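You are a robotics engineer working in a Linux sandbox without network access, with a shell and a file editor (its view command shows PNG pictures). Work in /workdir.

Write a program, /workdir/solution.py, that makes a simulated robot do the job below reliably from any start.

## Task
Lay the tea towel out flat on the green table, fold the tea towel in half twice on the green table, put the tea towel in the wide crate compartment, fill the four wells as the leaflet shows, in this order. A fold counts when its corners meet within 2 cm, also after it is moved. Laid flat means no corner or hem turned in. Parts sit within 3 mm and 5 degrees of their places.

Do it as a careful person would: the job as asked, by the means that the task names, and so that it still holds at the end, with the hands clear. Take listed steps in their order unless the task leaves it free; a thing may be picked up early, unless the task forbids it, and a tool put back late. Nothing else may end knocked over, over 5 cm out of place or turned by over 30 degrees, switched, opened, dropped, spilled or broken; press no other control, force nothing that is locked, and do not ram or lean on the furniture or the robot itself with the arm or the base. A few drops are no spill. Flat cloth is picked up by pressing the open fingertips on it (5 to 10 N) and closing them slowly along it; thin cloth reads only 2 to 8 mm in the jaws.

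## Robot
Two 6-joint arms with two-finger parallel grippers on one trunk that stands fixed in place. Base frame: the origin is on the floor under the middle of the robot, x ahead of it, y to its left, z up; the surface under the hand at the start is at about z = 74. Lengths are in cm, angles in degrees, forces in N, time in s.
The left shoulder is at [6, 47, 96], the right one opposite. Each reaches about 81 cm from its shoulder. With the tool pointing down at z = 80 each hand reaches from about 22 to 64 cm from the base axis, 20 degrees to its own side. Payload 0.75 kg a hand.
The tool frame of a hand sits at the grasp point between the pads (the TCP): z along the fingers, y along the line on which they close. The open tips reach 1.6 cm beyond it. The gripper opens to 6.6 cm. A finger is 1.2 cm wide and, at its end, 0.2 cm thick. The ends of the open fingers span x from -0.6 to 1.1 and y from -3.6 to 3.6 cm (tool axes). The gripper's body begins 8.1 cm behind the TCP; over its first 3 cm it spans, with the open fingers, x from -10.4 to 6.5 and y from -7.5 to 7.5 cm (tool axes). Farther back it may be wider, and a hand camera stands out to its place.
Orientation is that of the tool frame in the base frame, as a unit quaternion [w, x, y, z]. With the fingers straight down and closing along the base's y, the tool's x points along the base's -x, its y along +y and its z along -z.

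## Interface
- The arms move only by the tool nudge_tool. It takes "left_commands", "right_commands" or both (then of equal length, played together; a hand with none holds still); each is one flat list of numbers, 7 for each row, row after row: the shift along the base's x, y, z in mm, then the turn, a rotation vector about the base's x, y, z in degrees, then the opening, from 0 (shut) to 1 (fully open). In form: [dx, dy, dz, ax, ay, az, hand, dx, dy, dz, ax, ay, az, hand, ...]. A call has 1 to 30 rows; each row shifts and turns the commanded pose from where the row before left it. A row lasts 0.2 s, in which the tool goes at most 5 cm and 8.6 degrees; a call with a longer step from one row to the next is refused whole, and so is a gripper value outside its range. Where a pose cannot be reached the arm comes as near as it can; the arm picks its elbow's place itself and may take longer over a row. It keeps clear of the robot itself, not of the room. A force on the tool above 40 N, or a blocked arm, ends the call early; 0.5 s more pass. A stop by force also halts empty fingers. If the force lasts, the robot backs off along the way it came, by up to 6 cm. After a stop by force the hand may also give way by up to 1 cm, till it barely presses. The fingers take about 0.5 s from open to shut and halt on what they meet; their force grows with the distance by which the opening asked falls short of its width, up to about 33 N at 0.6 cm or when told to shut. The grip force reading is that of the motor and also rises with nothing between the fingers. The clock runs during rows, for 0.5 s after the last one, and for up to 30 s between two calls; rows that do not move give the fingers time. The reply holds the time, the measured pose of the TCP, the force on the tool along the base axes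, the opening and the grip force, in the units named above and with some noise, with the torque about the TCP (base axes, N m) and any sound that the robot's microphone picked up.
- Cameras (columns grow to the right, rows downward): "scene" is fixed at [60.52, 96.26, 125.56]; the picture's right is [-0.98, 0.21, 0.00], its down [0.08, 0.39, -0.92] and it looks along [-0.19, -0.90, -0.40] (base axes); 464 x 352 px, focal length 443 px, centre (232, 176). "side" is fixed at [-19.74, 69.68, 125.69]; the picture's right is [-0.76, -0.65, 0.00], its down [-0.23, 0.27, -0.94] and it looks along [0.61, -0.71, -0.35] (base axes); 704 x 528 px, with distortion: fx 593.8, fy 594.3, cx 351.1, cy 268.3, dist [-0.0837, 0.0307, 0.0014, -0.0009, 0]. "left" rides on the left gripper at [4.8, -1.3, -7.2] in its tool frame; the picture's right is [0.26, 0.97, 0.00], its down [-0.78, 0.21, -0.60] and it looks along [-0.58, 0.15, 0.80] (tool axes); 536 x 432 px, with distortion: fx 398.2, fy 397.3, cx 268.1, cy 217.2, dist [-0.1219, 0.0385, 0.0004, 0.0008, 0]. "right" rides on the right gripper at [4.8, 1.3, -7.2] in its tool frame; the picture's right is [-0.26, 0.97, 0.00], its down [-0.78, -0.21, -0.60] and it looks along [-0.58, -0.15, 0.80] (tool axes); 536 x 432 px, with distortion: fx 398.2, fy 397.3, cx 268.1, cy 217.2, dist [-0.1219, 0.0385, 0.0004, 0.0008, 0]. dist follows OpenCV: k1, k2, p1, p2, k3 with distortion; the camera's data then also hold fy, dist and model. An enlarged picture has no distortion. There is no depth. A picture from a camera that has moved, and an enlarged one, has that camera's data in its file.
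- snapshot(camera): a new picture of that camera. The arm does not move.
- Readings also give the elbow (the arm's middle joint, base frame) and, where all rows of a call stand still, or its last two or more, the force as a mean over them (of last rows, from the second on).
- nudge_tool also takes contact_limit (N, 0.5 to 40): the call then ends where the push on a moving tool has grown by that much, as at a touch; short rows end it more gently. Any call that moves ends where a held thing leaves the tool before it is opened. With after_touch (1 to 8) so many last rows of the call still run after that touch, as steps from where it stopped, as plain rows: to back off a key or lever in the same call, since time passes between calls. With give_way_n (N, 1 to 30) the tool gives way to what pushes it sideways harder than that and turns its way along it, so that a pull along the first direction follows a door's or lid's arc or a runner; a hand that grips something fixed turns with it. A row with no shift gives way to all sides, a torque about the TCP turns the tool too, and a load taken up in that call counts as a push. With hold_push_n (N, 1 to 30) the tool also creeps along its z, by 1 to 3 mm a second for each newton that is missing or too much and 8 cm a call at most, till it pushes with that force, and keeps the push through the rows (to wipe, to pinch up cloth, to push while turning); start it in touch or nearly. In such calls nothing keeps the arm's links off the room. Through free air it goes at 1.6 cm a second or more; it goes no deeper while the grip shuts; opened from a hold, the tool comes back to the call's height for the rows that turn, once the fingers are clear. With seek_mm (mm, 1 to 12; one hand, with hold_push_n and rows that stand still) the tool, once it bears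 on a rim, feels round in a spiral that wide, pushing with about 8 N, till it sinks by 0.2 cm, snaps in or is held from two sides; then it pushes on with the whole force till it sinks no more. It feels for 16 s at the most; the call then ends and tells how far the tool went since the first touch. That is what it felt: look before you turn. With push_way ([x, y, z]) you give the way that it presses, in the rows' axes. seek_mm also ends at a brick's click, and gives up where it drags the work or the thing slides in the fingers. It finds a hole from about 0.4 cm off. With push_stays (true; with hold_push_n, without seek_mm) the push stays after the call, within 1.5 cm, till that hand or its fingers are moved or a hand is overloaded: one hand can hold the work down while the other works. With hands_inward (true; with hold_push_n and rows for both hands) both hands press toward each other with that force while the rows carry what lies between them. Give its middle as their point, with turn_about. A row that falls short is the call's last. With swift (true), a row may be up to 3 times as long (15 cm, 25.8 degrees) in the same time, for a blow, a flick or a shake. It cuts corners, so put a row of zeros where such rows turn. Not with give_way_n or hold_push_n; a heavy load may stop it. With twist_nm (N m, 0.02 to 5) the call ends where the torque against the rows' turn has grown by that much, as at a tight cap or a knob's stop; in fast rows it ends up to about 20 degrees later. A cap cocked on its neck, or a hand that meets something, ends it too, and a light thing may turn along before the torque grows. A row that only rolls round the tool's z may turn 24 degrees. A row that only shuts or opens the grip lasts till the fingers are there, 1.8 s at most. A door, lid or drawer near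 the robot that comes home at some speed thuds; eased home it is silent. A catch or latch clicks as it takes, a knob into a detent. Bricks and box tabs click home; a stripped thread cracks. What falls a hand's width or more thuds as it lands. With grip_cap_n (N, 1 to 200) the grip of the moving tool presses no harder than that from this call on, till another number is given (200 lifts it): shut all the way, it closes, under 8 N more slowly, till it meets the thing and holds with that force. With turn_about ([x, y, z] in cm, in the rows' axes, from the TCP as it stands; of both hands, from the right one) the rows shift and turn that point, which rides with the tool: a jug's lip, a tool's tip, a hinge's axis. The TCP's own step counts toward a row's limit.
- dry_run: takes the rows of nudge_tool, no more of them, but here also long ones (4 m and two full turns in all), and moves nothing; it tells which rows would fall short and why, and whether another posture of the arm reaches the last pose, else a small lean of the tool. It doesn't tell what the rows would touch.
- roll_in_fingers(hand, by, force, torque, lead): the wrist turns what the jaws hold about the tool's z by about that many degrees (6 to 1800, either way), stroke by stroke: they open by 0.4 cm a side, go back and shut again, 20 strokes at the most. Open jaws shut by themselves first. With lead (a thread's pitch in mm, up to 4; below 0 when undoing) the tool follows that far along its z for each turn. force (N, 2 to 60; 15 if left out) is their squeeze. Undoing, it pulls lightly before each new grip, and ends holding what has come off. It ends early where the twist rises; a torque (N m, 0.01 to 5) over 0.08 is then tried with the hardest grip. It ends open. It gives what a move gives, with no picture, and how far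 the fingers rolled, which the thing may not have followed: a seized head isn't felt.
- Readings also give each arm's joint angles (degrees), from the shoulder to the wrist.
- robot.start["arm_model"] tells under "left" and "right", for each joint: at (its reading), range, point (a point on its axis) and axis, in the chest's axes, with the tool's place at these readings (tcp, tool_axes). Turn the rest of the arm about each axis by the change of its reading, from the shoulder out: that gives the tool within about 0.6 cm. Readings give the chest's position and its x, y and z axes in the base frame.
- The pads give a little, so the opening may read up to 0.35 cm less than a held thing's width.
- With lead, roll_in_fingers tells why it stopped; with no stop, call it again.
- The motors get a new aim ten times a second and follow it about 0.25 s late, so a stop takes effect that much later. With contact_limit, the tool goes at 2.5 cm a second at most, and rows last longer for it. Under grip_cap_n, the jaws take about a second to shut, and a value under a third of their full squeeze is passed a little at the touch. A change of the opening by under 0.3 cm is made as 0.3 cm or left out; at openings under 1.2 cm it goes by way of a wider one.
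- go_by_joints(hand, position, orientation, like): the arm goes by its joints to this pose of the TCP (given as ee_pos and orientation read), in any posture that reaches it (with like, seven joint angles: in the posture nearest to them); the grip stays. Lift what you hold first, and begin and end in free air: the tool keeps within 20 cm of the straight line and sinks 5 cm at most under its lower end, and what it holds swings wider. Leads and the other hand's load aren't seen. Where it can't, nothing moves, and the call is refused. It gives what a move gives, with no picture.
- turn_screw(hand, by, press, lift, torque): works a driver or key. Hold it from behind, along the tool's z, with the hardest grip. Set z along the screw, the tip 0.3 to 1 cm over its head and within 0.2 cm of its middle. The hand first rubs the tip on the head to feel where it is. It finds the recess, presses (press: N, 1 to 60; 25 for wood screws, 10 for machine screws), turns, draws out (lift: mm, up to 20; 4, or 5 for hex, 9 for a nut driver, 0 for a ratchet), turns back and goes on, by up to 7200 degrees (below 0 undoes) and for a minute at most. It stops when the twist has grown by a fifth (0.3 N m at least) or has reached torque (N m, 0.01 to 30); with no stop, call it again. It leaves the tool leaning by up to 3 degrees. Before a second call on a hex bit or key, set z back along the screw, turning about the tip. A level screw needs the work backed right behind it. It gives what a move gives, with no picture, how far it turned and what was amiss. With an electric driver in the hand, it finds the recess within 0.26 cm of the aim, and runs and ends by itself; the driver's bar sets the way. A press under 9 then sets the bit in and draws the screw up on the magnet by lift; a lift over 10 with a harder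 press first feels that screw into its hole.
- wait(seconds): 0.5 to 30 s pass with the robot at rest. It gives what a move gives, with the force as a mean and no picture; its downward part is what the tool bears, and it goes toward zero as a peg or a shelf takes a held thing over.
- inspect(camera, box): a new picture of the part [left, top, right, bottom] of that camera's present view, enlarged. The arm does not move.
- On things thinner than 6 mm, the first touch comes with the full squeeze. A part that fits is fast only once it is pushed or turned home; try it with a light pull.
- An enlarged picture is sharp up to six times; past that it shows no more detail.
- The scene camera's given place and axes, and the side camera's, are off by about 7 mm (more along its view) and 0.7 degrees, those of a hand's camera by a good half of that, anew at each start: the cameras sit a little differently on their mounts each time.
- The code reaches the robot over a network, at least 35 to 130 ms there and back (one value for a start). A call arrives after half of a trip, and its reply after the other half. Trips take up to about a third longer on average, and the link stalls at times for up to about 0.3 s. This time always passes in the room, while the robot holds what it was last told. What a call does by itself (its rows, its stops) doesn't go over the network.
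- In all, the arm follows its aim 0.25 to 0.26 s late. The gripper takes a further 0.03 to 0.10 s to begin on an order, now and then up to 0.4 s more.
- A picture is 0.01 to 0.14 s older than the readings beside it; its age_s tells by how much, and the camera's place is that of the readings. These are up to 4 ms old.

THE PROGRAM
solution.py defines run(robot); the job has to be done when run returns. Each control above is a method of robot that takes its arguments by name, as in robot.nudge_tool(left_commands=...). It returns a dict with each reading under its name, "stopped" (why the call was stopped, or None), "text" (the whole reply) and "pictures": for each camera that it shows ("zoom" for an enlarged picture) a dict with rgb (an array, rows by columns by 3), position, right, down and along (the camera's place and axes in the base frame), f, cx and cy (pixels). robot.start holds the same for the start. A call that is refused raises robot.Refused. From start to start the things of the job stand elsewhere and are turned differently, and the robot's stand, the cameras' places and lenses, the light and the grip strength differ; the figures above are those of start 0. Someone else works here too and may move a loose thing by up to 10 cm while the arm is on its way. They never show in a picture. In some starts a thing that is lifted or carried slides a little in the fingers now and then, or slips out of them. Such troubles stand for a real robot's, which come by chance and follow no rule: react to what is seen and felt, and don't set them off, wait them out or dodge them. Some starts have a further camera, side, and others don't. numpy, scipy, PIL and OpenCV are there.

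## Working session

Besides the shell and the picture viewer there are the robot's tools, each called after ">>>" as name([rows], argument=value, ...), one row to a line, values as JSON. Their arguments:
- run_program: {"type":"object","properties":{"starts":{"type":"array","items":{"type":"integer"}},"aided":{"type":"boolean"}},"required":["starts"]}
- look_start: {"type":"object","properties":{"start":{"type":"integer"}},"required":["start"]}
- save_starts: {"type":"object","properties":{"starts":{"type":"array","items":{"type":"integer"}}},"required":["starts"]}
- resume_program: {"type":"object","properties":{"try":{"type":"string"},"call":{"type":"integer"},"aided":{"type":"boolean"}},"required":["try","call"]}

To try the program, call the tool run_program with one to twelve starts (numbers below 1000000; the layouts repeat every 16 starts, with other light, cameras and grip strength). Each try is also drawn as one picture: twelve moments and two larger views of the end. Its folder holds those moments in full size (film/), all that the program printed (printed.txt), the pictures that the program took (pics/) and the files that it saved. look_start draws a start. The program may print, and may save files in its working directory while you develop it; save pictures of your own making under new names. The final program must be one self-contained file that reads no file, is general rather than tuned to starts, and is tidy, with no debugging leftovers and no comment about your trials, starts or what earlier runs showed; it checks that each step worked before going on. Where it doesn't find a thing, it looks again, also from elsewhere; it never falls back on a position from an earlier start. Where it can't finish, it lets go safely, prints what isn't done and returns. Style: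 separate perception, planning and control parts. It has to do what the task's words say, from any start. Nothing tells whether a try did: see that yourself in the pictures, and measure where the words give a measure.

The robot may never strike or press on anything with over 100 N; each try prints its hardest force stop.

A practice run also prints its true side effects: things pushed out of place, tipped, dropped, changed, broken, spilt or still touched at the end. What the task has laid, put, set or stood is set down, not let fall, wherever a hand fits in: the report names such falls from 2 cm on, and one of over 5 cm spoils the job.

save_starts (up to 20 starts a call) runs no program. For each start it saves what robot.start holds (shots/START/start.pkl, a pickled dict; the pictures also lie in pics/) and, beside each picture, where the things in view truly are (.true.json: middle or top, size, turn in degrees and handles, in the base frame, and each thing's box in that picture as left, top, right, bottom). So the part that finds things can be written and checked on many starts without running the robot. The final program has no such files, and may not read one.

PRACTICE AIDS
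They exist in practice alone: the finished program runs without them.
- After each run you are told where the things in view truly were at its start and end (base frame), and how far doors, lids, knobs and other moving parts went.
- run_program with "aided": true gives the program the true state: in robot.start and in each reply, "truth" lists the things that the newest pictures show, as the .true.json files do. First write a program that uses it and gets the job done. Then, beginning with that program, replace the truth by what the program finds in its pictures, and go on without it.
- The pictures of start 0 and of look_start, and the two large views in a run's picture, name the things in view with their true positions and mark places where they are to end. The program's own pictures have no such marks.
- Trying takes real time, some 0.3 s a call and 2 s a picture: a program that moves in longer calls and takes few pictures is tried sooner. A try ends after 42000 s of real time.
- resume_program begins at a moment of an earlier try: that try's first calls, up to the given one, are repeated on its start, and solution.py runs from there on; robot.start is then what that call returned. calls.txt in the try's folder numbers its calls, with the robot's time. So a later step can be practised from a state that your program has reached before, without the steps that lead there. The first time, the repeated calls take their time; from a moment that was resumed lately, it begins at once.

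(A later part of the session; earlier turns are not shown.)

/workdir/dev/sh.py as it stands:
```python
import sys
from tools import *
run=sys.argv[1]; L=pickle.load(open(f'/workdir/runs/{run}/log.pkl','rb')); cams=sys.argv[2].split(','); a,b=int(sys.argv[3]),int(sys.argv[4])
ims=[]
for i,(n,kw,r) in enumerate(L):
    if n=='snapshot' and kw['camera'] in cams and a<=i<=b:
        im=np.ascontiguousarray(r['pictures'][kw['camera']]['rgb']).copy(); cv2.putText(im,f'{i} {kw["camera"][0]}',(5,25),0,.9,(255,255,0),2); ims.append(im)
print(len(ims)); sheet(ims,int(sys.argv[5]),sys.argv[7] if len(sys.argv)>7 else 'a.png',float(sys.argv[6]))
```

View /workdir/view/b.png

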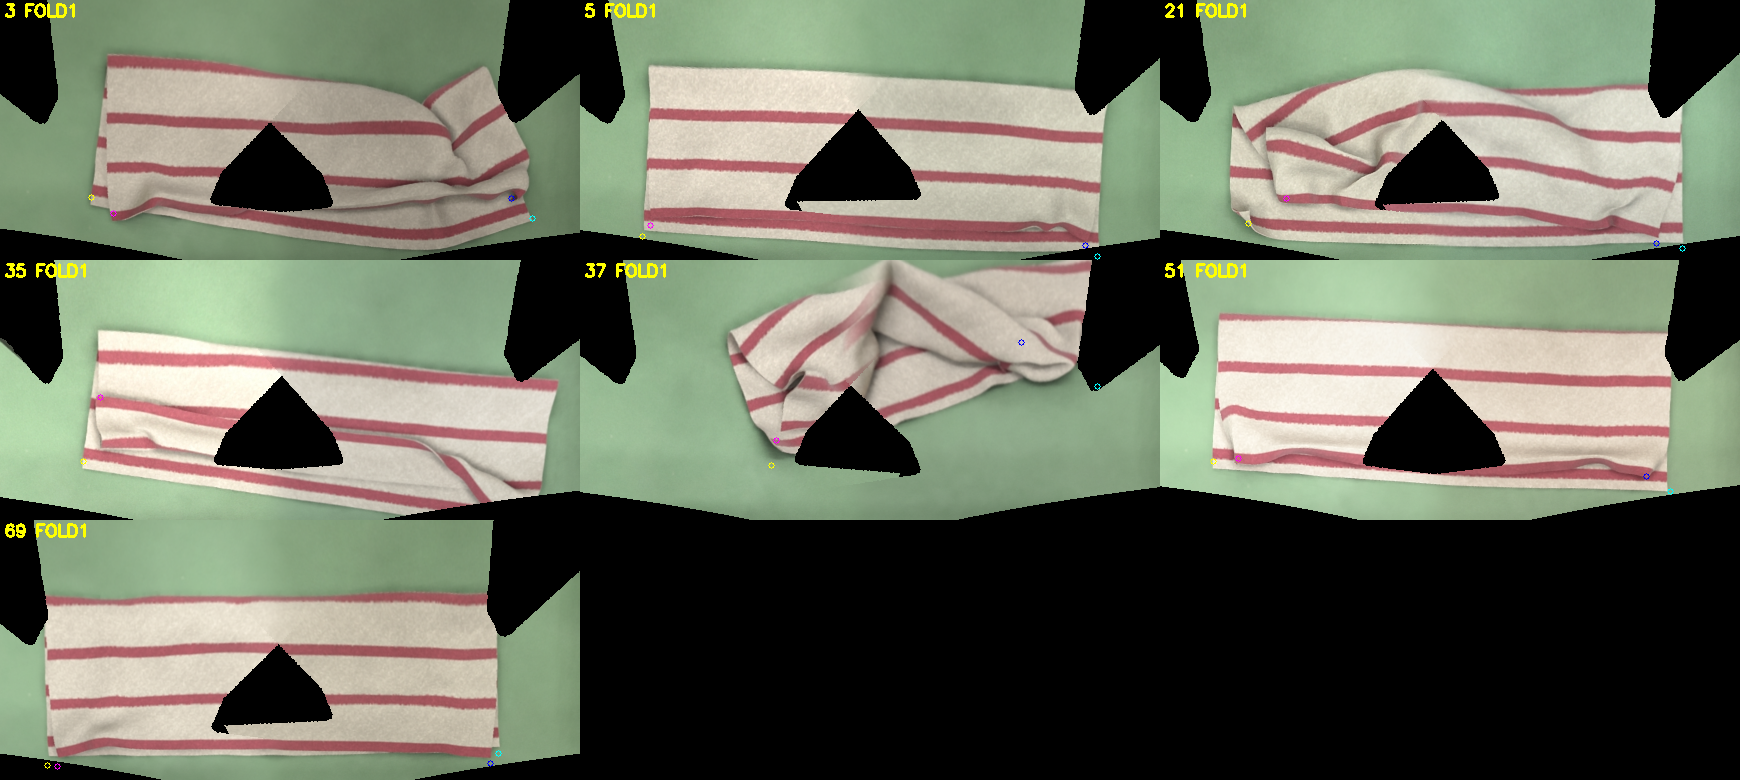

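View /workdir/view/a.png

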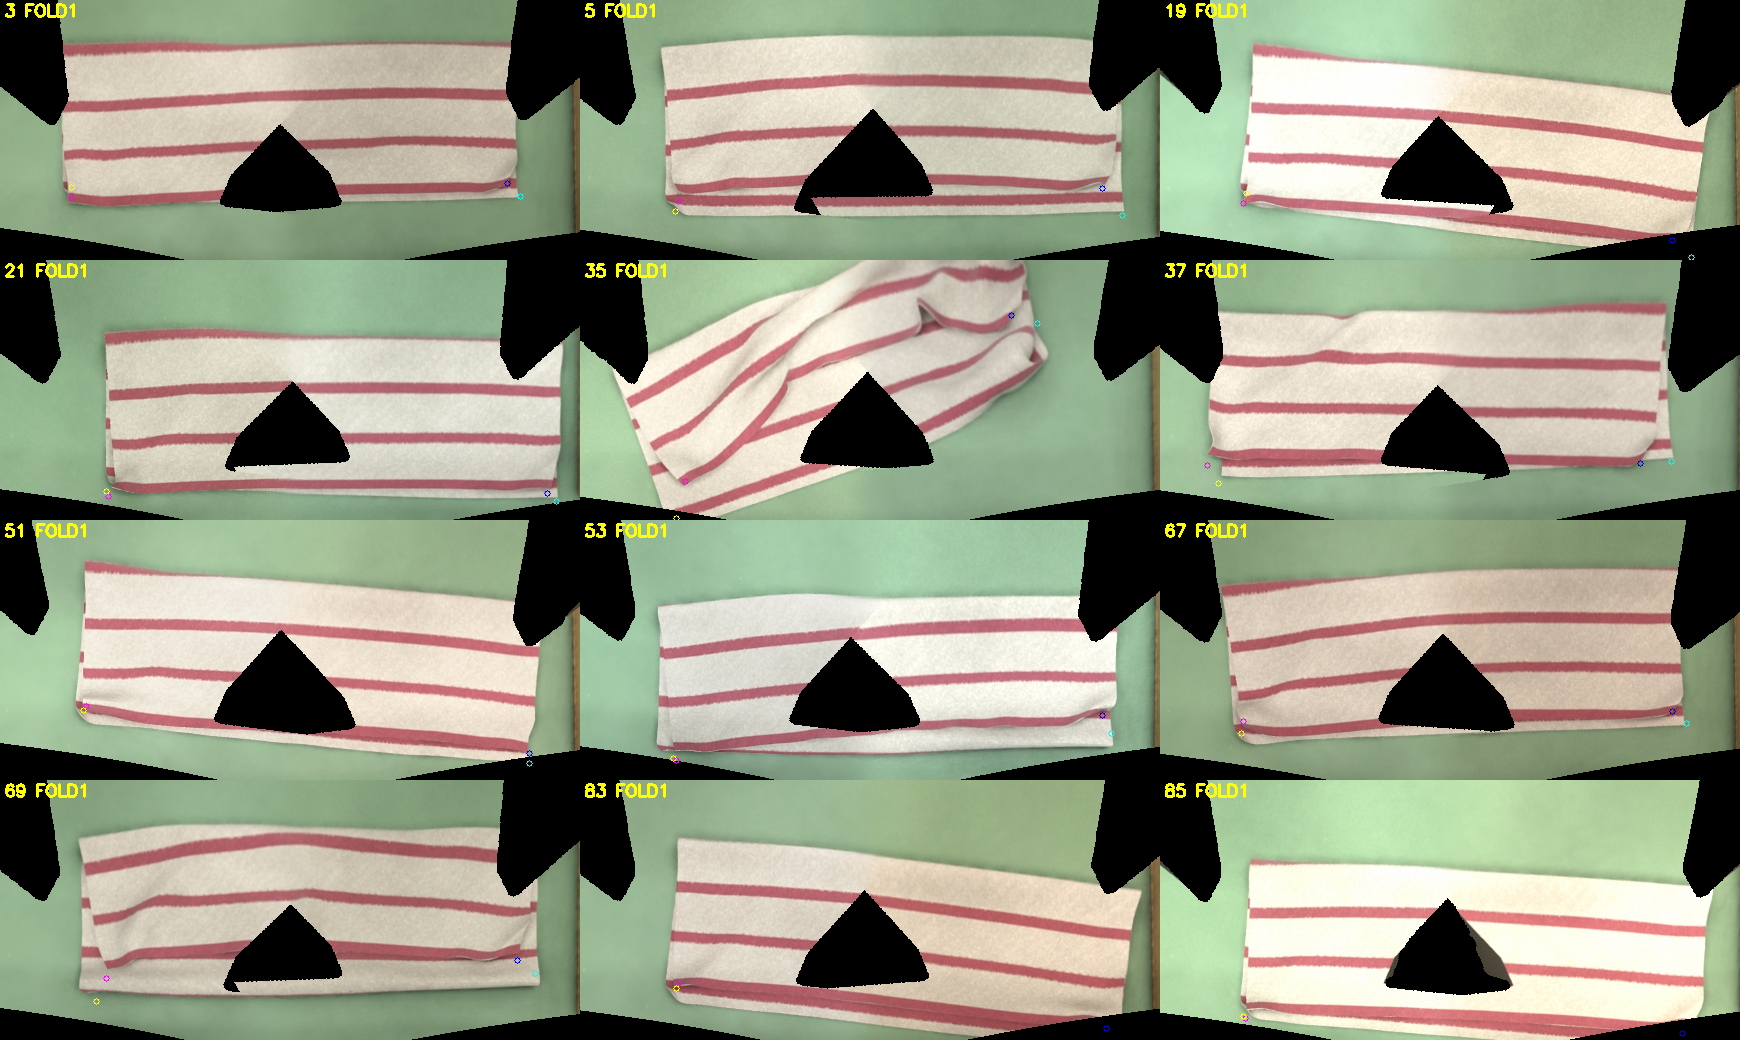

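```bash
cd /workdir/dev; python3 sh.py 015_start5 left,right,side 104 170 6 0.55
```

```text
22
```

View /workdir/view/a.png

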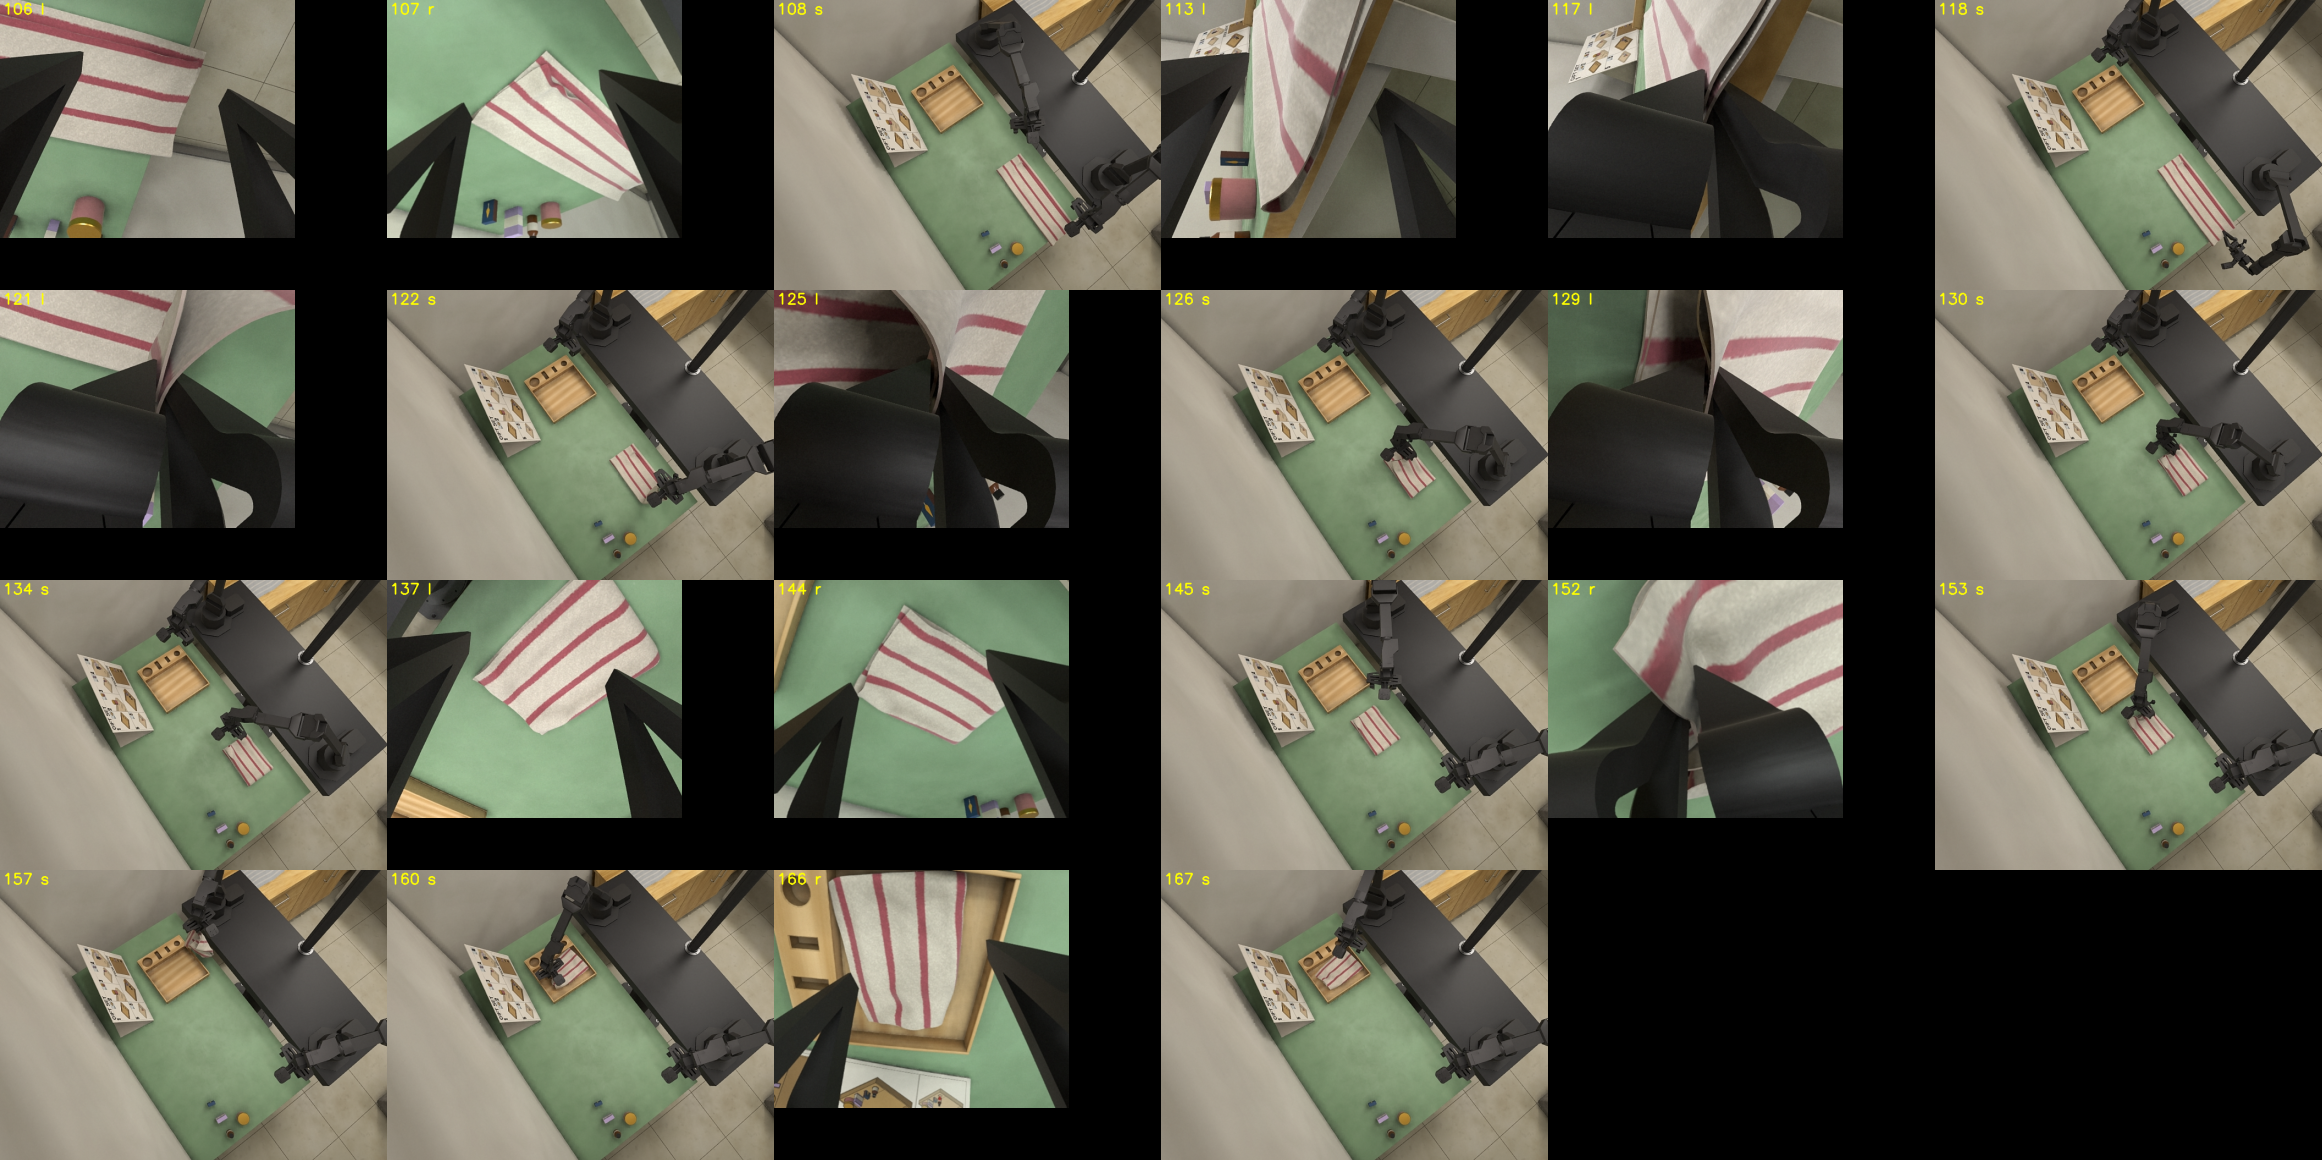

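```bash
cd /workdir; ls . src dev runs | head -150; wc -l src/*.py dev/*.py
```

```text
.:
__pycache__
dev
pics
runs
shots
solution.py
src
start0
view

dev:
an1.py
an2.py
build.sh
c0.py
c1.py
c2.py
c3.py
c4.py
c5.py
c6.py
c7.py
c8.py
cals.py
cals2.py
cl.py
cl2.py
cl3.py
cl4.py
core.py
crop.py
d2.pkl
devkit.py
e1.py
e10.py
e11.py
e12.py
e13.py
e2.py
e3.py
e4.py
e5.py
e6.py
e7.py
e8.py
e9.py
f_plan_old.py
fake.py
g_rig_old.py
lib0.py
mkcal.py
model.py
ov.py
sh.py
show.py
t0.py
t1.py
t10.py
t2.py
t3.py
t4.py
t5.py
t6.py
t7.py
t8.py
t9.py
tools.py

runs:
002_start0
003_start3
004_start0
004_start11
004_start3
005_start0
005_start1
005_start12
005_start13
005_start14
005_start15
005_start2
005_start3
005_start4
005_start5
005_start8
005_start9
006_start1
006_start3
006_start5
007_start15
007_start3
007_start5
008_start5
009_start15
009_start3
009_start5
010_start15
010_start3
010_start5
011_start19
011_start21
011_start3
011_start35
011_start37
011_start5
011_start51
011_start53
011_start67
011_start69
011_start83
011_start85
012_start19
012_start21
012_start3
012_start35
012_start37
012_start5
012_start51
012_start53
012_start67
012_start69
012_start83
012_start85
013_start19
013_start21
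013_start3
013_start35
013_start37
013_start5
013_start51
013_start53
013_start67
013_start69
013_start83
013_start85
014_start19
014_start21
014_start3
014_start35
014_start37
014_start5
014_start51
014_start53
014_start67
014_start69
014_start83
014_start85
015_start19
015_start21
   179 src/a_base.py
   147 src/b_view.py
   169 src/f_plan.py
   192 src/g_rig.py
    10 dev/an1.py
    15 dev/an2.py
    14 dev/c0.py
    50 dev/c1.py
    56 dev/c2.py
    10 dev/c3.py
    30 dev/c4.py
    46 dev/c5.py
    22 dev/c6.py
    26 dev/c7.py
    41 dev/c8.py
     2 dev/cals.py
     2 dev/cals2.py
   131 dev/cl.py
   115 dev/cl2.py
    75 dev/cl3.py
    97 dev/cl4.py
   687 dev/core.py
    11 dev/crop.py
    34 dev/devkit.py
    20 dev/e1.py
    96 dev/e10.py
    57 dev/e11.py
    49 dev/e12.py
     5 dev/e13.py
    25 dev/e2.py
    34 dev/e3.py
    98 dev/e4.py
    22 dev/e5.py
     6 dev/e6.py
    33 dev/e7.py
    48 dev/e8.py
    83 dev/e9.py
    29 dev/f_plan_old.py
    22 dev/fake.py
   139 dev/g_rig_old.py
    94 dev/lib0.py
    10 dev/mkcal.py
     2 dev/model.py
    22 dev/ov.py
     8 dev/sh.py
     8 dev/show.py
    13 dev/t0.py
    11 dev/t1.py
     5 dev/t10.py
    26 dev/t2.py
    27 dev/t3.py
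    25 dev/t4.py
     5 dev/t5.py
    13 dev/t6.py
     7 dev/t7.py
    26 dev/t8.py
    10 dev/t9.py
    52 dev/tools.py
  3291 total
```

```bash
cd /workdir; cat src/a_base.py src/b_view.py
```

```text
"""Flatten and fold a tea towel, lay it in the gift crate and fill the crate's four wells.

Lengths are in cm and angles in degrees, in the robot's base frame.  The file has five
parts: geometry, perception, planning, control, and the steps of the job.
"""
import itertools
import math
from collections import namedtuple
from functools import cached_property

import cv2
import numpy as np
from scipy import ndimage
from scipy.optimize import least_squares
from scipy.spatial.transform import Rotation

HANDS = ("left", "right")
SIDE = {"left": 1, "right": -1}
TABLE_Z = 74.0
JAW_SPAN = 6.6
TIP_REACH = 1.6


class Failure(Exception):
    """A step cannot be done."""


# ======================================================================================
# Geometry
# ======================================================================================

Pose = namedtuple("Pose", "p R")
UP = np.array([0.0, 0.0, 1.0])
TOOL_DOWN = np.diag([-1.0, 1.0, -1.0])


def unit(v):
    v = np.asarray(v, float)
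    return v / (np.linalg.norm(v, axis=-1, keepdims=True) + 1e-12)


def norm(v):
    return np.linalg.norm(v, axis=-1)


def rot(axis, angle):
    """The turn about axis 0, 1 or 2."""
    c, s = math.cos(math.radians(angle)), math.sin(math.radians(angle))
    i, j = (axis + 1) % 3, (axis + 2) % 3
    R = np.eye(3)
    R[i, i], R[i, j], R[j, i], R[j, j] = c, -s, s, c
    return R


def turn_matrix(vector):
    return cv2.Rodrigues(np.radians(np.asarray(vector, float)))[0]


def turn_vector(R):
    return np.degrees(Rotation.from_matrix(R).as_rotvec())


def tool_axes(yaw=0.0, pitch=0.0, roll=0.0):
    """Fingers down and the camera facing along yaw; pitch leans the fingers that way."""
    return rot(2, yaw) @ rot(1, -pitch) @ rot(0, roll) @ TOOL_DOWN


def heading(v):
    return math.degrees(math.atan2(v[1], v[0]))


def along(angle):
    return np.array([math.cos(math.radians(angle)), math.sin(math.radians(angle))])


def across(v):
    return np.stack([-v[..., 1], v[..., 0]], -1)


def wrap(angle, period=360.0):
    return (angle + period / 2) % period - period / 2


def at_height(xy, z):
    xy = np.asarray(xy, float)[..., :2]
    return np.concatenate([xy, np.broadcast_to(z, xy.shape[:-1])[..., None]], -1)


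def blend(a, b, share):
    return Pose(a.p + (b.p - a.p) * share, turn_matrix(turn_vector(b.R @ a.R.T) * share) @ a.R)


def pose_gap(a, b, length, angle):
    """How many steps of that length and angle lie between two poses."""
    return max(norm(b.p - a.p) / length, norm(turn_vector(b.R @ a.R.T)) / angle)


def raised(pose, height):
    return Pose(pose.p + UP * height, pose.R)


class Arm:
    """One arm's kinematics, and how its true posture differs from the motors' readings."""

    JOINTS = [0, 1, 3, 4, 5, 6]
    FLANGE_TO_TOOL = np.array([[0.0, 0.0, 1.0], [0.0, 1.0, 0.0], [-1.0, 0.0, 0.0]])
    UPPER, ELBOW_CRANK, FOREARM, HAND = 30.594, 11.31, 30.0, 19.97
    FRICTION = np.array([0.30, 0.25, 0.28, 0.14, 0.08, 0.30])
    SOFTNESS = np.array([0.0, 0.18, 0.17, 1.1, 0.9, 0.0])
    # Joint offsets, the camera's turn and shift on its mount, and three joints' scale errors.
    ERROR_SPREAD = np.array([1.0, 1.0, 1.0, 2.5, 2.5, 2.5] + [0.35] * 3 + [0.3] * 3 + [0.25] * 3)

    def __init__(self, hand, start):
        model = start["arm_model"][hand]
        self.hand = hand
        self.shoulder = np.add(model["point"][1], np.round(start["chest position"], 1))
        self.sign = np.array([-1.0, 1, 1, -1, 1, -1]) if hand == "left" else np.ones(6)
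        self.low, self.high = np.array(model["range"], float)[self.JOINTS].T
        self.errors = np.zeros(len(self.ERROR_SPREAD))

    def links(self, q):
        """The axes of waist, forearm, wrist and flange, and the places of elbow and wrist."""
        q = q * self.sign
        waist = rot(2, q[0])
        elbow = self.shoulder + waist @ rot(1, q[1] + self.ELBOW_CRANK)[:, 2] * self.UPPER
        forearm = waist @ rot(1, q[1] + q[2] - 90)
        wrist = forearm @ rot(0, q[3])
        flange = wrist @ rot(1, q[4]) @ rot(0, q[5])
        return waist, forearm, wrist, flange, elbow, elbow + forearm[:, 0] * self.FOREARM

    def forward(self, q):
        flange, _, wrist = self.links(q)[3:]
        return Pose(wrist + flange[:, 0] * self.HAND, flange @ self.FLANGE_TO_TOOL)

    def inverse(self, pose, margin=0.0):
        """The elbow-up joint angles for a pose, or None if they lack this much room."""
        w = pose.p - pose.R[:, 2] * self.HAND - self.shoulder
        d = norm(w)
        if not 12.0 < d < self.UPPER + self.FOREARM - 0.02:
            return None
        lift = math.acos((self.UPPER ** 2 + d * d - self.FOREARM ** 2) / (2 * self.UPPER * d))
        bend = math.acos((self.UPPER ** 2 + self.FOREARM ** 2 - d * d) / (2 * self.UPPER * self.FOREARM))
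        q1 = heading(w)
        q2 = math.degrees(math.atan2(math.hypot(w[0], w[1]), w[2]) - lift) - self.ELBOW_CRANK
        q3 = 180 - math.degrees(bend) + self.ELBOW_CRANK
        N = (rot(2, q1) @ rot(1, q2 + q3 - 90)).T @ pose.R @ self.FLANGE_TO_TOOL.T
        wrist = np.degrees([math.atan2(N[1, 0], -N[2, 0]), math.acos(np.clip(N[0, 0], -1, 1)),
                            math.atan2(N[0, 1], N[0, 2])])
        q = np.r_[q1, q2, q3, wrist] * self.sign
        return q if self.room(q) >= margin else None

    def room(self, q):
        """How far the joints are from their ends, a straight elbow and a straight wrist."""
        return min((q - self.low).min(), (self.high - q).min(),
                   (q[2] - self.ELBOW_CRANK - 18) / 2, q[4] - 8)

    def offset(self, q, errors=None):
        """True joint angles less their readings."""
        errors = self.errors if errors is None else errors
        scale = np.zeros(6)
        scale[[1, 2, 4]] = errors[12:15] * np.radians(q[[1, 2, 4]] - [20, 80, 80])
        return errors[:6] + scale

    def rest_error(self, q, direction, push=0.0):
        """How far each joint stops from its aim after moving in the given direction."""
        sag = self.sag(q, push)
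        return sag - direction * (self.FRICTION + 0.35 * abs(sag))

    def sag(self, q, push=0.0):
        """How far each joint bends from its aim, with the fingertips pushing down by so many N."""
        waist, forearm, wrist, flange, elbow, centre = self.links(q)
        masses = [((self.shoulder + elbow) / 2, 0.8), ((elbow + centre) / 2, 0.75),
                  (centre + flange[:, 0] * 8 + flange[:, 2] * 1.5, 0.7),
                  (centre + flange[:, 0] * (self.HAND + TIP_REACH), -push / 9.81)]
        axes = [(self.shoulder, waist[:, 1], 0), (elbow, waist[:, 1], 1),
                (centre, forearm[:, 0], 2), (centre, wrist[:, 1], 2)]
        moments = [sum(kg * 0.0981 * ((c[0] - o[0]) * a[1] - (c[1] - o[1]) * a[0]) for c, kg in masses[i:])
                   for o, a, i in axes]
        return np.r_[0.0, moments, 0.0] * self.sign * self.SOFTNESS


# ======================================================================================
# Perception: pictures and self-calibration
# ======================================================================================

def sample(image, uv):
    """Bilinear values of a float image at the pixels uv."""
    return ndimage.map_coordinates(image, [uv[..., 1], uv[..., 0]], order=1, mode="nearest")


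def disc(radius):
    return cv2.getStructuringElement(cv2.MORPH_ELLIPSE, (2 * radius + 1, 2 * radius + 1))


def grown(mask, radius):
    return cv2.dilate(mask.astype(np.uint8), disc(radius)) > 0


def shrunk(mask, radius):
    return cv2.erode(mask.astype(np.uint8), disc(radius)) > 0


class View:
    """A hand camera's picture; its place follows the arm's latest calibration."""

    def __init__(self, picture, arm, q, opening):
        self.arm, self.q, self.opening = arm, q, opening
        self.rgb = np.ascontiguousarray(picture["rgb"], np.uint8)
        self.size = np.array(self.rgb.shape[1::-1])
        self.focal = np.array([picture["f"], picture.get("fy", picture["f"])])
        self.centre = np.array([picture["cx"], picture["cy"]])
        self.dist = np.array(picture.get("dist", np.zeros(5)), float)
        tool = arm.forward(q)
        axes = Rotation.from_matrix(np.array([picture[k] for k in ("right", "down", "along")]).T).as_matrix()
        self.mount = Pose(tool.R.T @ (picture["position"] - tool.p), tool.R.T @ axes)
        self.cached = (None, None)

    def camera_with(self, errors):
        tool = self.arm.forward(self.q + self.arm.offset(self.q, errors))
        return Pose(tool.p + tool.R @ (self.mount.p + errors[9:12]), tool.R @ turn_matrix(errors[6:9]) @ self.mount.R)

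    @property
    def camera(self):
        if self.cached[0] is not self.arm.errors:
            self.cached = (self.arm.errors, self.camera_with(self.arm.errors))
        return self.cached[1]

    def project(self, points, camera=None):
        """Pixels of points; those far outside the view land far outside the picture."""
        camera = camera or self.camera
        local = (points - camera.p) @ camera.R
        xy = np.clip(local[..., :2] / np.maximum(local[..., 2:], 1e-3), -3, 3)
        x, y = xy[..., 0], xy[..., 1]
        k1, k2, p1, p2, _ = self.dist
        r2 = x * x + y * y
        radial = 1 + k1 * r2 + k2 * r2 * r2
        bent = np.stack([x * radial + 2 * p1 * x * y + p2 * (r2 + 2 * x * x),
                         y * radial + 2 * p2 * x * y + p1 * (r2 + 2 * y * y)], -1)
        return bent * self.focal + self.centre

    def local_rays(self, uv):
        K = np.array([[self.focal[0], 0, self.centre[0]], [0, self.focal[1], self.centre[1]], [0, 0, 1]])
        xy = cv2.undistortPoints(np.asarray(uv, float).reshape(-1, 1, 2), K, self.dist).reshape(-1, 2)
        return unit(at_height(xy, 1.0))

    def on_plane(self, uv, z):
        """Where the pixels' lines of sight meet the level z."""
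        rays = self.local_rays(uv) @ self.camera.R.T
        return self.camera.p + rays * ((z - self.camera.p[2]) / np.minimum(rays[:, 2], -1e-3))[:, None]

    def inside(self, uv, border=2):
        return ((uv >= border) & (uv <= self.size - 1 - border)).all(-1)

    @cached_property
    def smooth(self):
        return cv2.GaussianBlur(self.rgb.astype(np.float32), (0, 0), 0.8)

    @cached_property
    def fingers(self):
        """The pixels that the hand's own fingers hide."""
        dark = shrunk(self.smooth.max(2) < 70, 2)
        labels = cv2.connectedComponents(dark.astype(np.uint8))[1]
        keep = [k for k in np.unique(np.r_[labels[-1], labels[150:, 0], labels[150:, -1]]) if k]
        return grown(np.isin(labels, keep), 7)

    @cached_property
    def features(self):
        """Lines of sight, descriptors and weights of the picture's keypoints."""
        sift = cv2.SIFT_create(900, contrastThreshold=0.012, enable_precise_upscale=True)
        points, descriptors = sift.detectAndCompute(cv2.cvtColor(self.rgb, cv2.COLOR_RGB2GRAY),
                                                    (~self.fingers).astype(np.uint8))
        if len(points) < 2:
            return None
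        return (self.local_rays([k.pt for k in points]), np.sqrt(descriptors / descriptors.sum(1, keepdims=True)),
                1 / np.hypot(1, np.array([k.size for k in points]) / 6))


class Matches:
    """Keypoints seen in two pictures each: their lines of sight have to meet."""

    def __init__(self, views):
        self.views = [v for v in views if v.features]
        rows = []
        for (a, first), (b, second) in itertools.combinations(enumerate(self.views), 2):
            likeness = first.features[1] @ second.features[1].T
            best = likeness.argmax(1)
            gaps = np.sqrt(np.maximum(2 - 2 * np.partition(likeness, -2, axis=1)[:, -2:], 1e-9))
            i = np.flatnonzero((likeness.argmax(0)[best] == np.arange(len(best))) & (gaps[:, 1] < 0.75 * gaps[:, 0]))
            if len(i) >= 8:
                weight = np.minimum(first.features[2][i], second.features[2][best[i]]) * min(1.0, (60 / len(i)) ** 0.5)
                rows.append(np.c_[np.tile([a, b], (len(i), 1)), first.features[0][i], second.features[0][best[i]], weight])
        table = np.vstack(rows) if rows else np.zeros((0, 9))
        self.first, self.second = table[:, :2].T.astype(int)
        self.rays, self.weight = (table[:, 2:5], table[:, 5:8]), table[:, 8]

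    def misses(self, cameras):
        """By how many pixels each pair of lines of sight misses."""
        p, R = (np.array(part) for part in zip(*(cameras[v] for v in self.views)))
        a = np.einsum("nij,nj->ni", R[self.first], self.rays[0])
        b = np.einsum("nij,nj->ni", R[self.second], self.rays[1])
        base = p[self.second] - p[self.first]
        spread = np.sqrt((np.cross(a, base) ** 2).sum(1) + (np.cross(b, base) ** 2).sum(1) + 1e-9)
        return (np.cross(a, b) * base).sum(1) / spread * 400


def robust_step(residuals, x, scale, spread, mean=0.0):
    """One Gauss-Newton step on residuals(x) -> (misses, weights), with a prior on x."""
    r, weight = residuals(x)
    J = np.array([(residuals(x + 1e-3 * e)[0] - r) / 1e-3 for e in np.eye(len(x))]).T
    W = (weight / scale / (1 + (r / scale) ** 2)) ** 2
    information = J.T @ (J * W[:, None]) + np.diag(1 / spread ** 2)
    return x - np.linalg.solve(information, J.T @ (W * r) + (x - mean) / spread ** 2), information


def calibrate_by_features(arms, matches):
    """Set the arms' errors so that the matches fit; returns the share that does."""
    def residuals(x):
        errors = dict(zip(HANDS, np.split(x, 2)))
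        return matches.misses({v: v.camera_with(errors[v.arm.hand]) for v in matches.views}), matches.weight / 2

    x = np.concatenate([arms[h].errors for h in HANDS])
    for scale in np.repeat([20, 8, 3, 1.2, 0.6], 3):
        x = robust_step(residuals, x, scale, np.tile(Arm.ERROR_SPREAD, 2))[0]
    for hand, errors in zip(HANDS, np.split(x, 2)):
        arms[hand].errors = errors
    return np.mean(abs(residuals(x)[0]) < 1.2)
```

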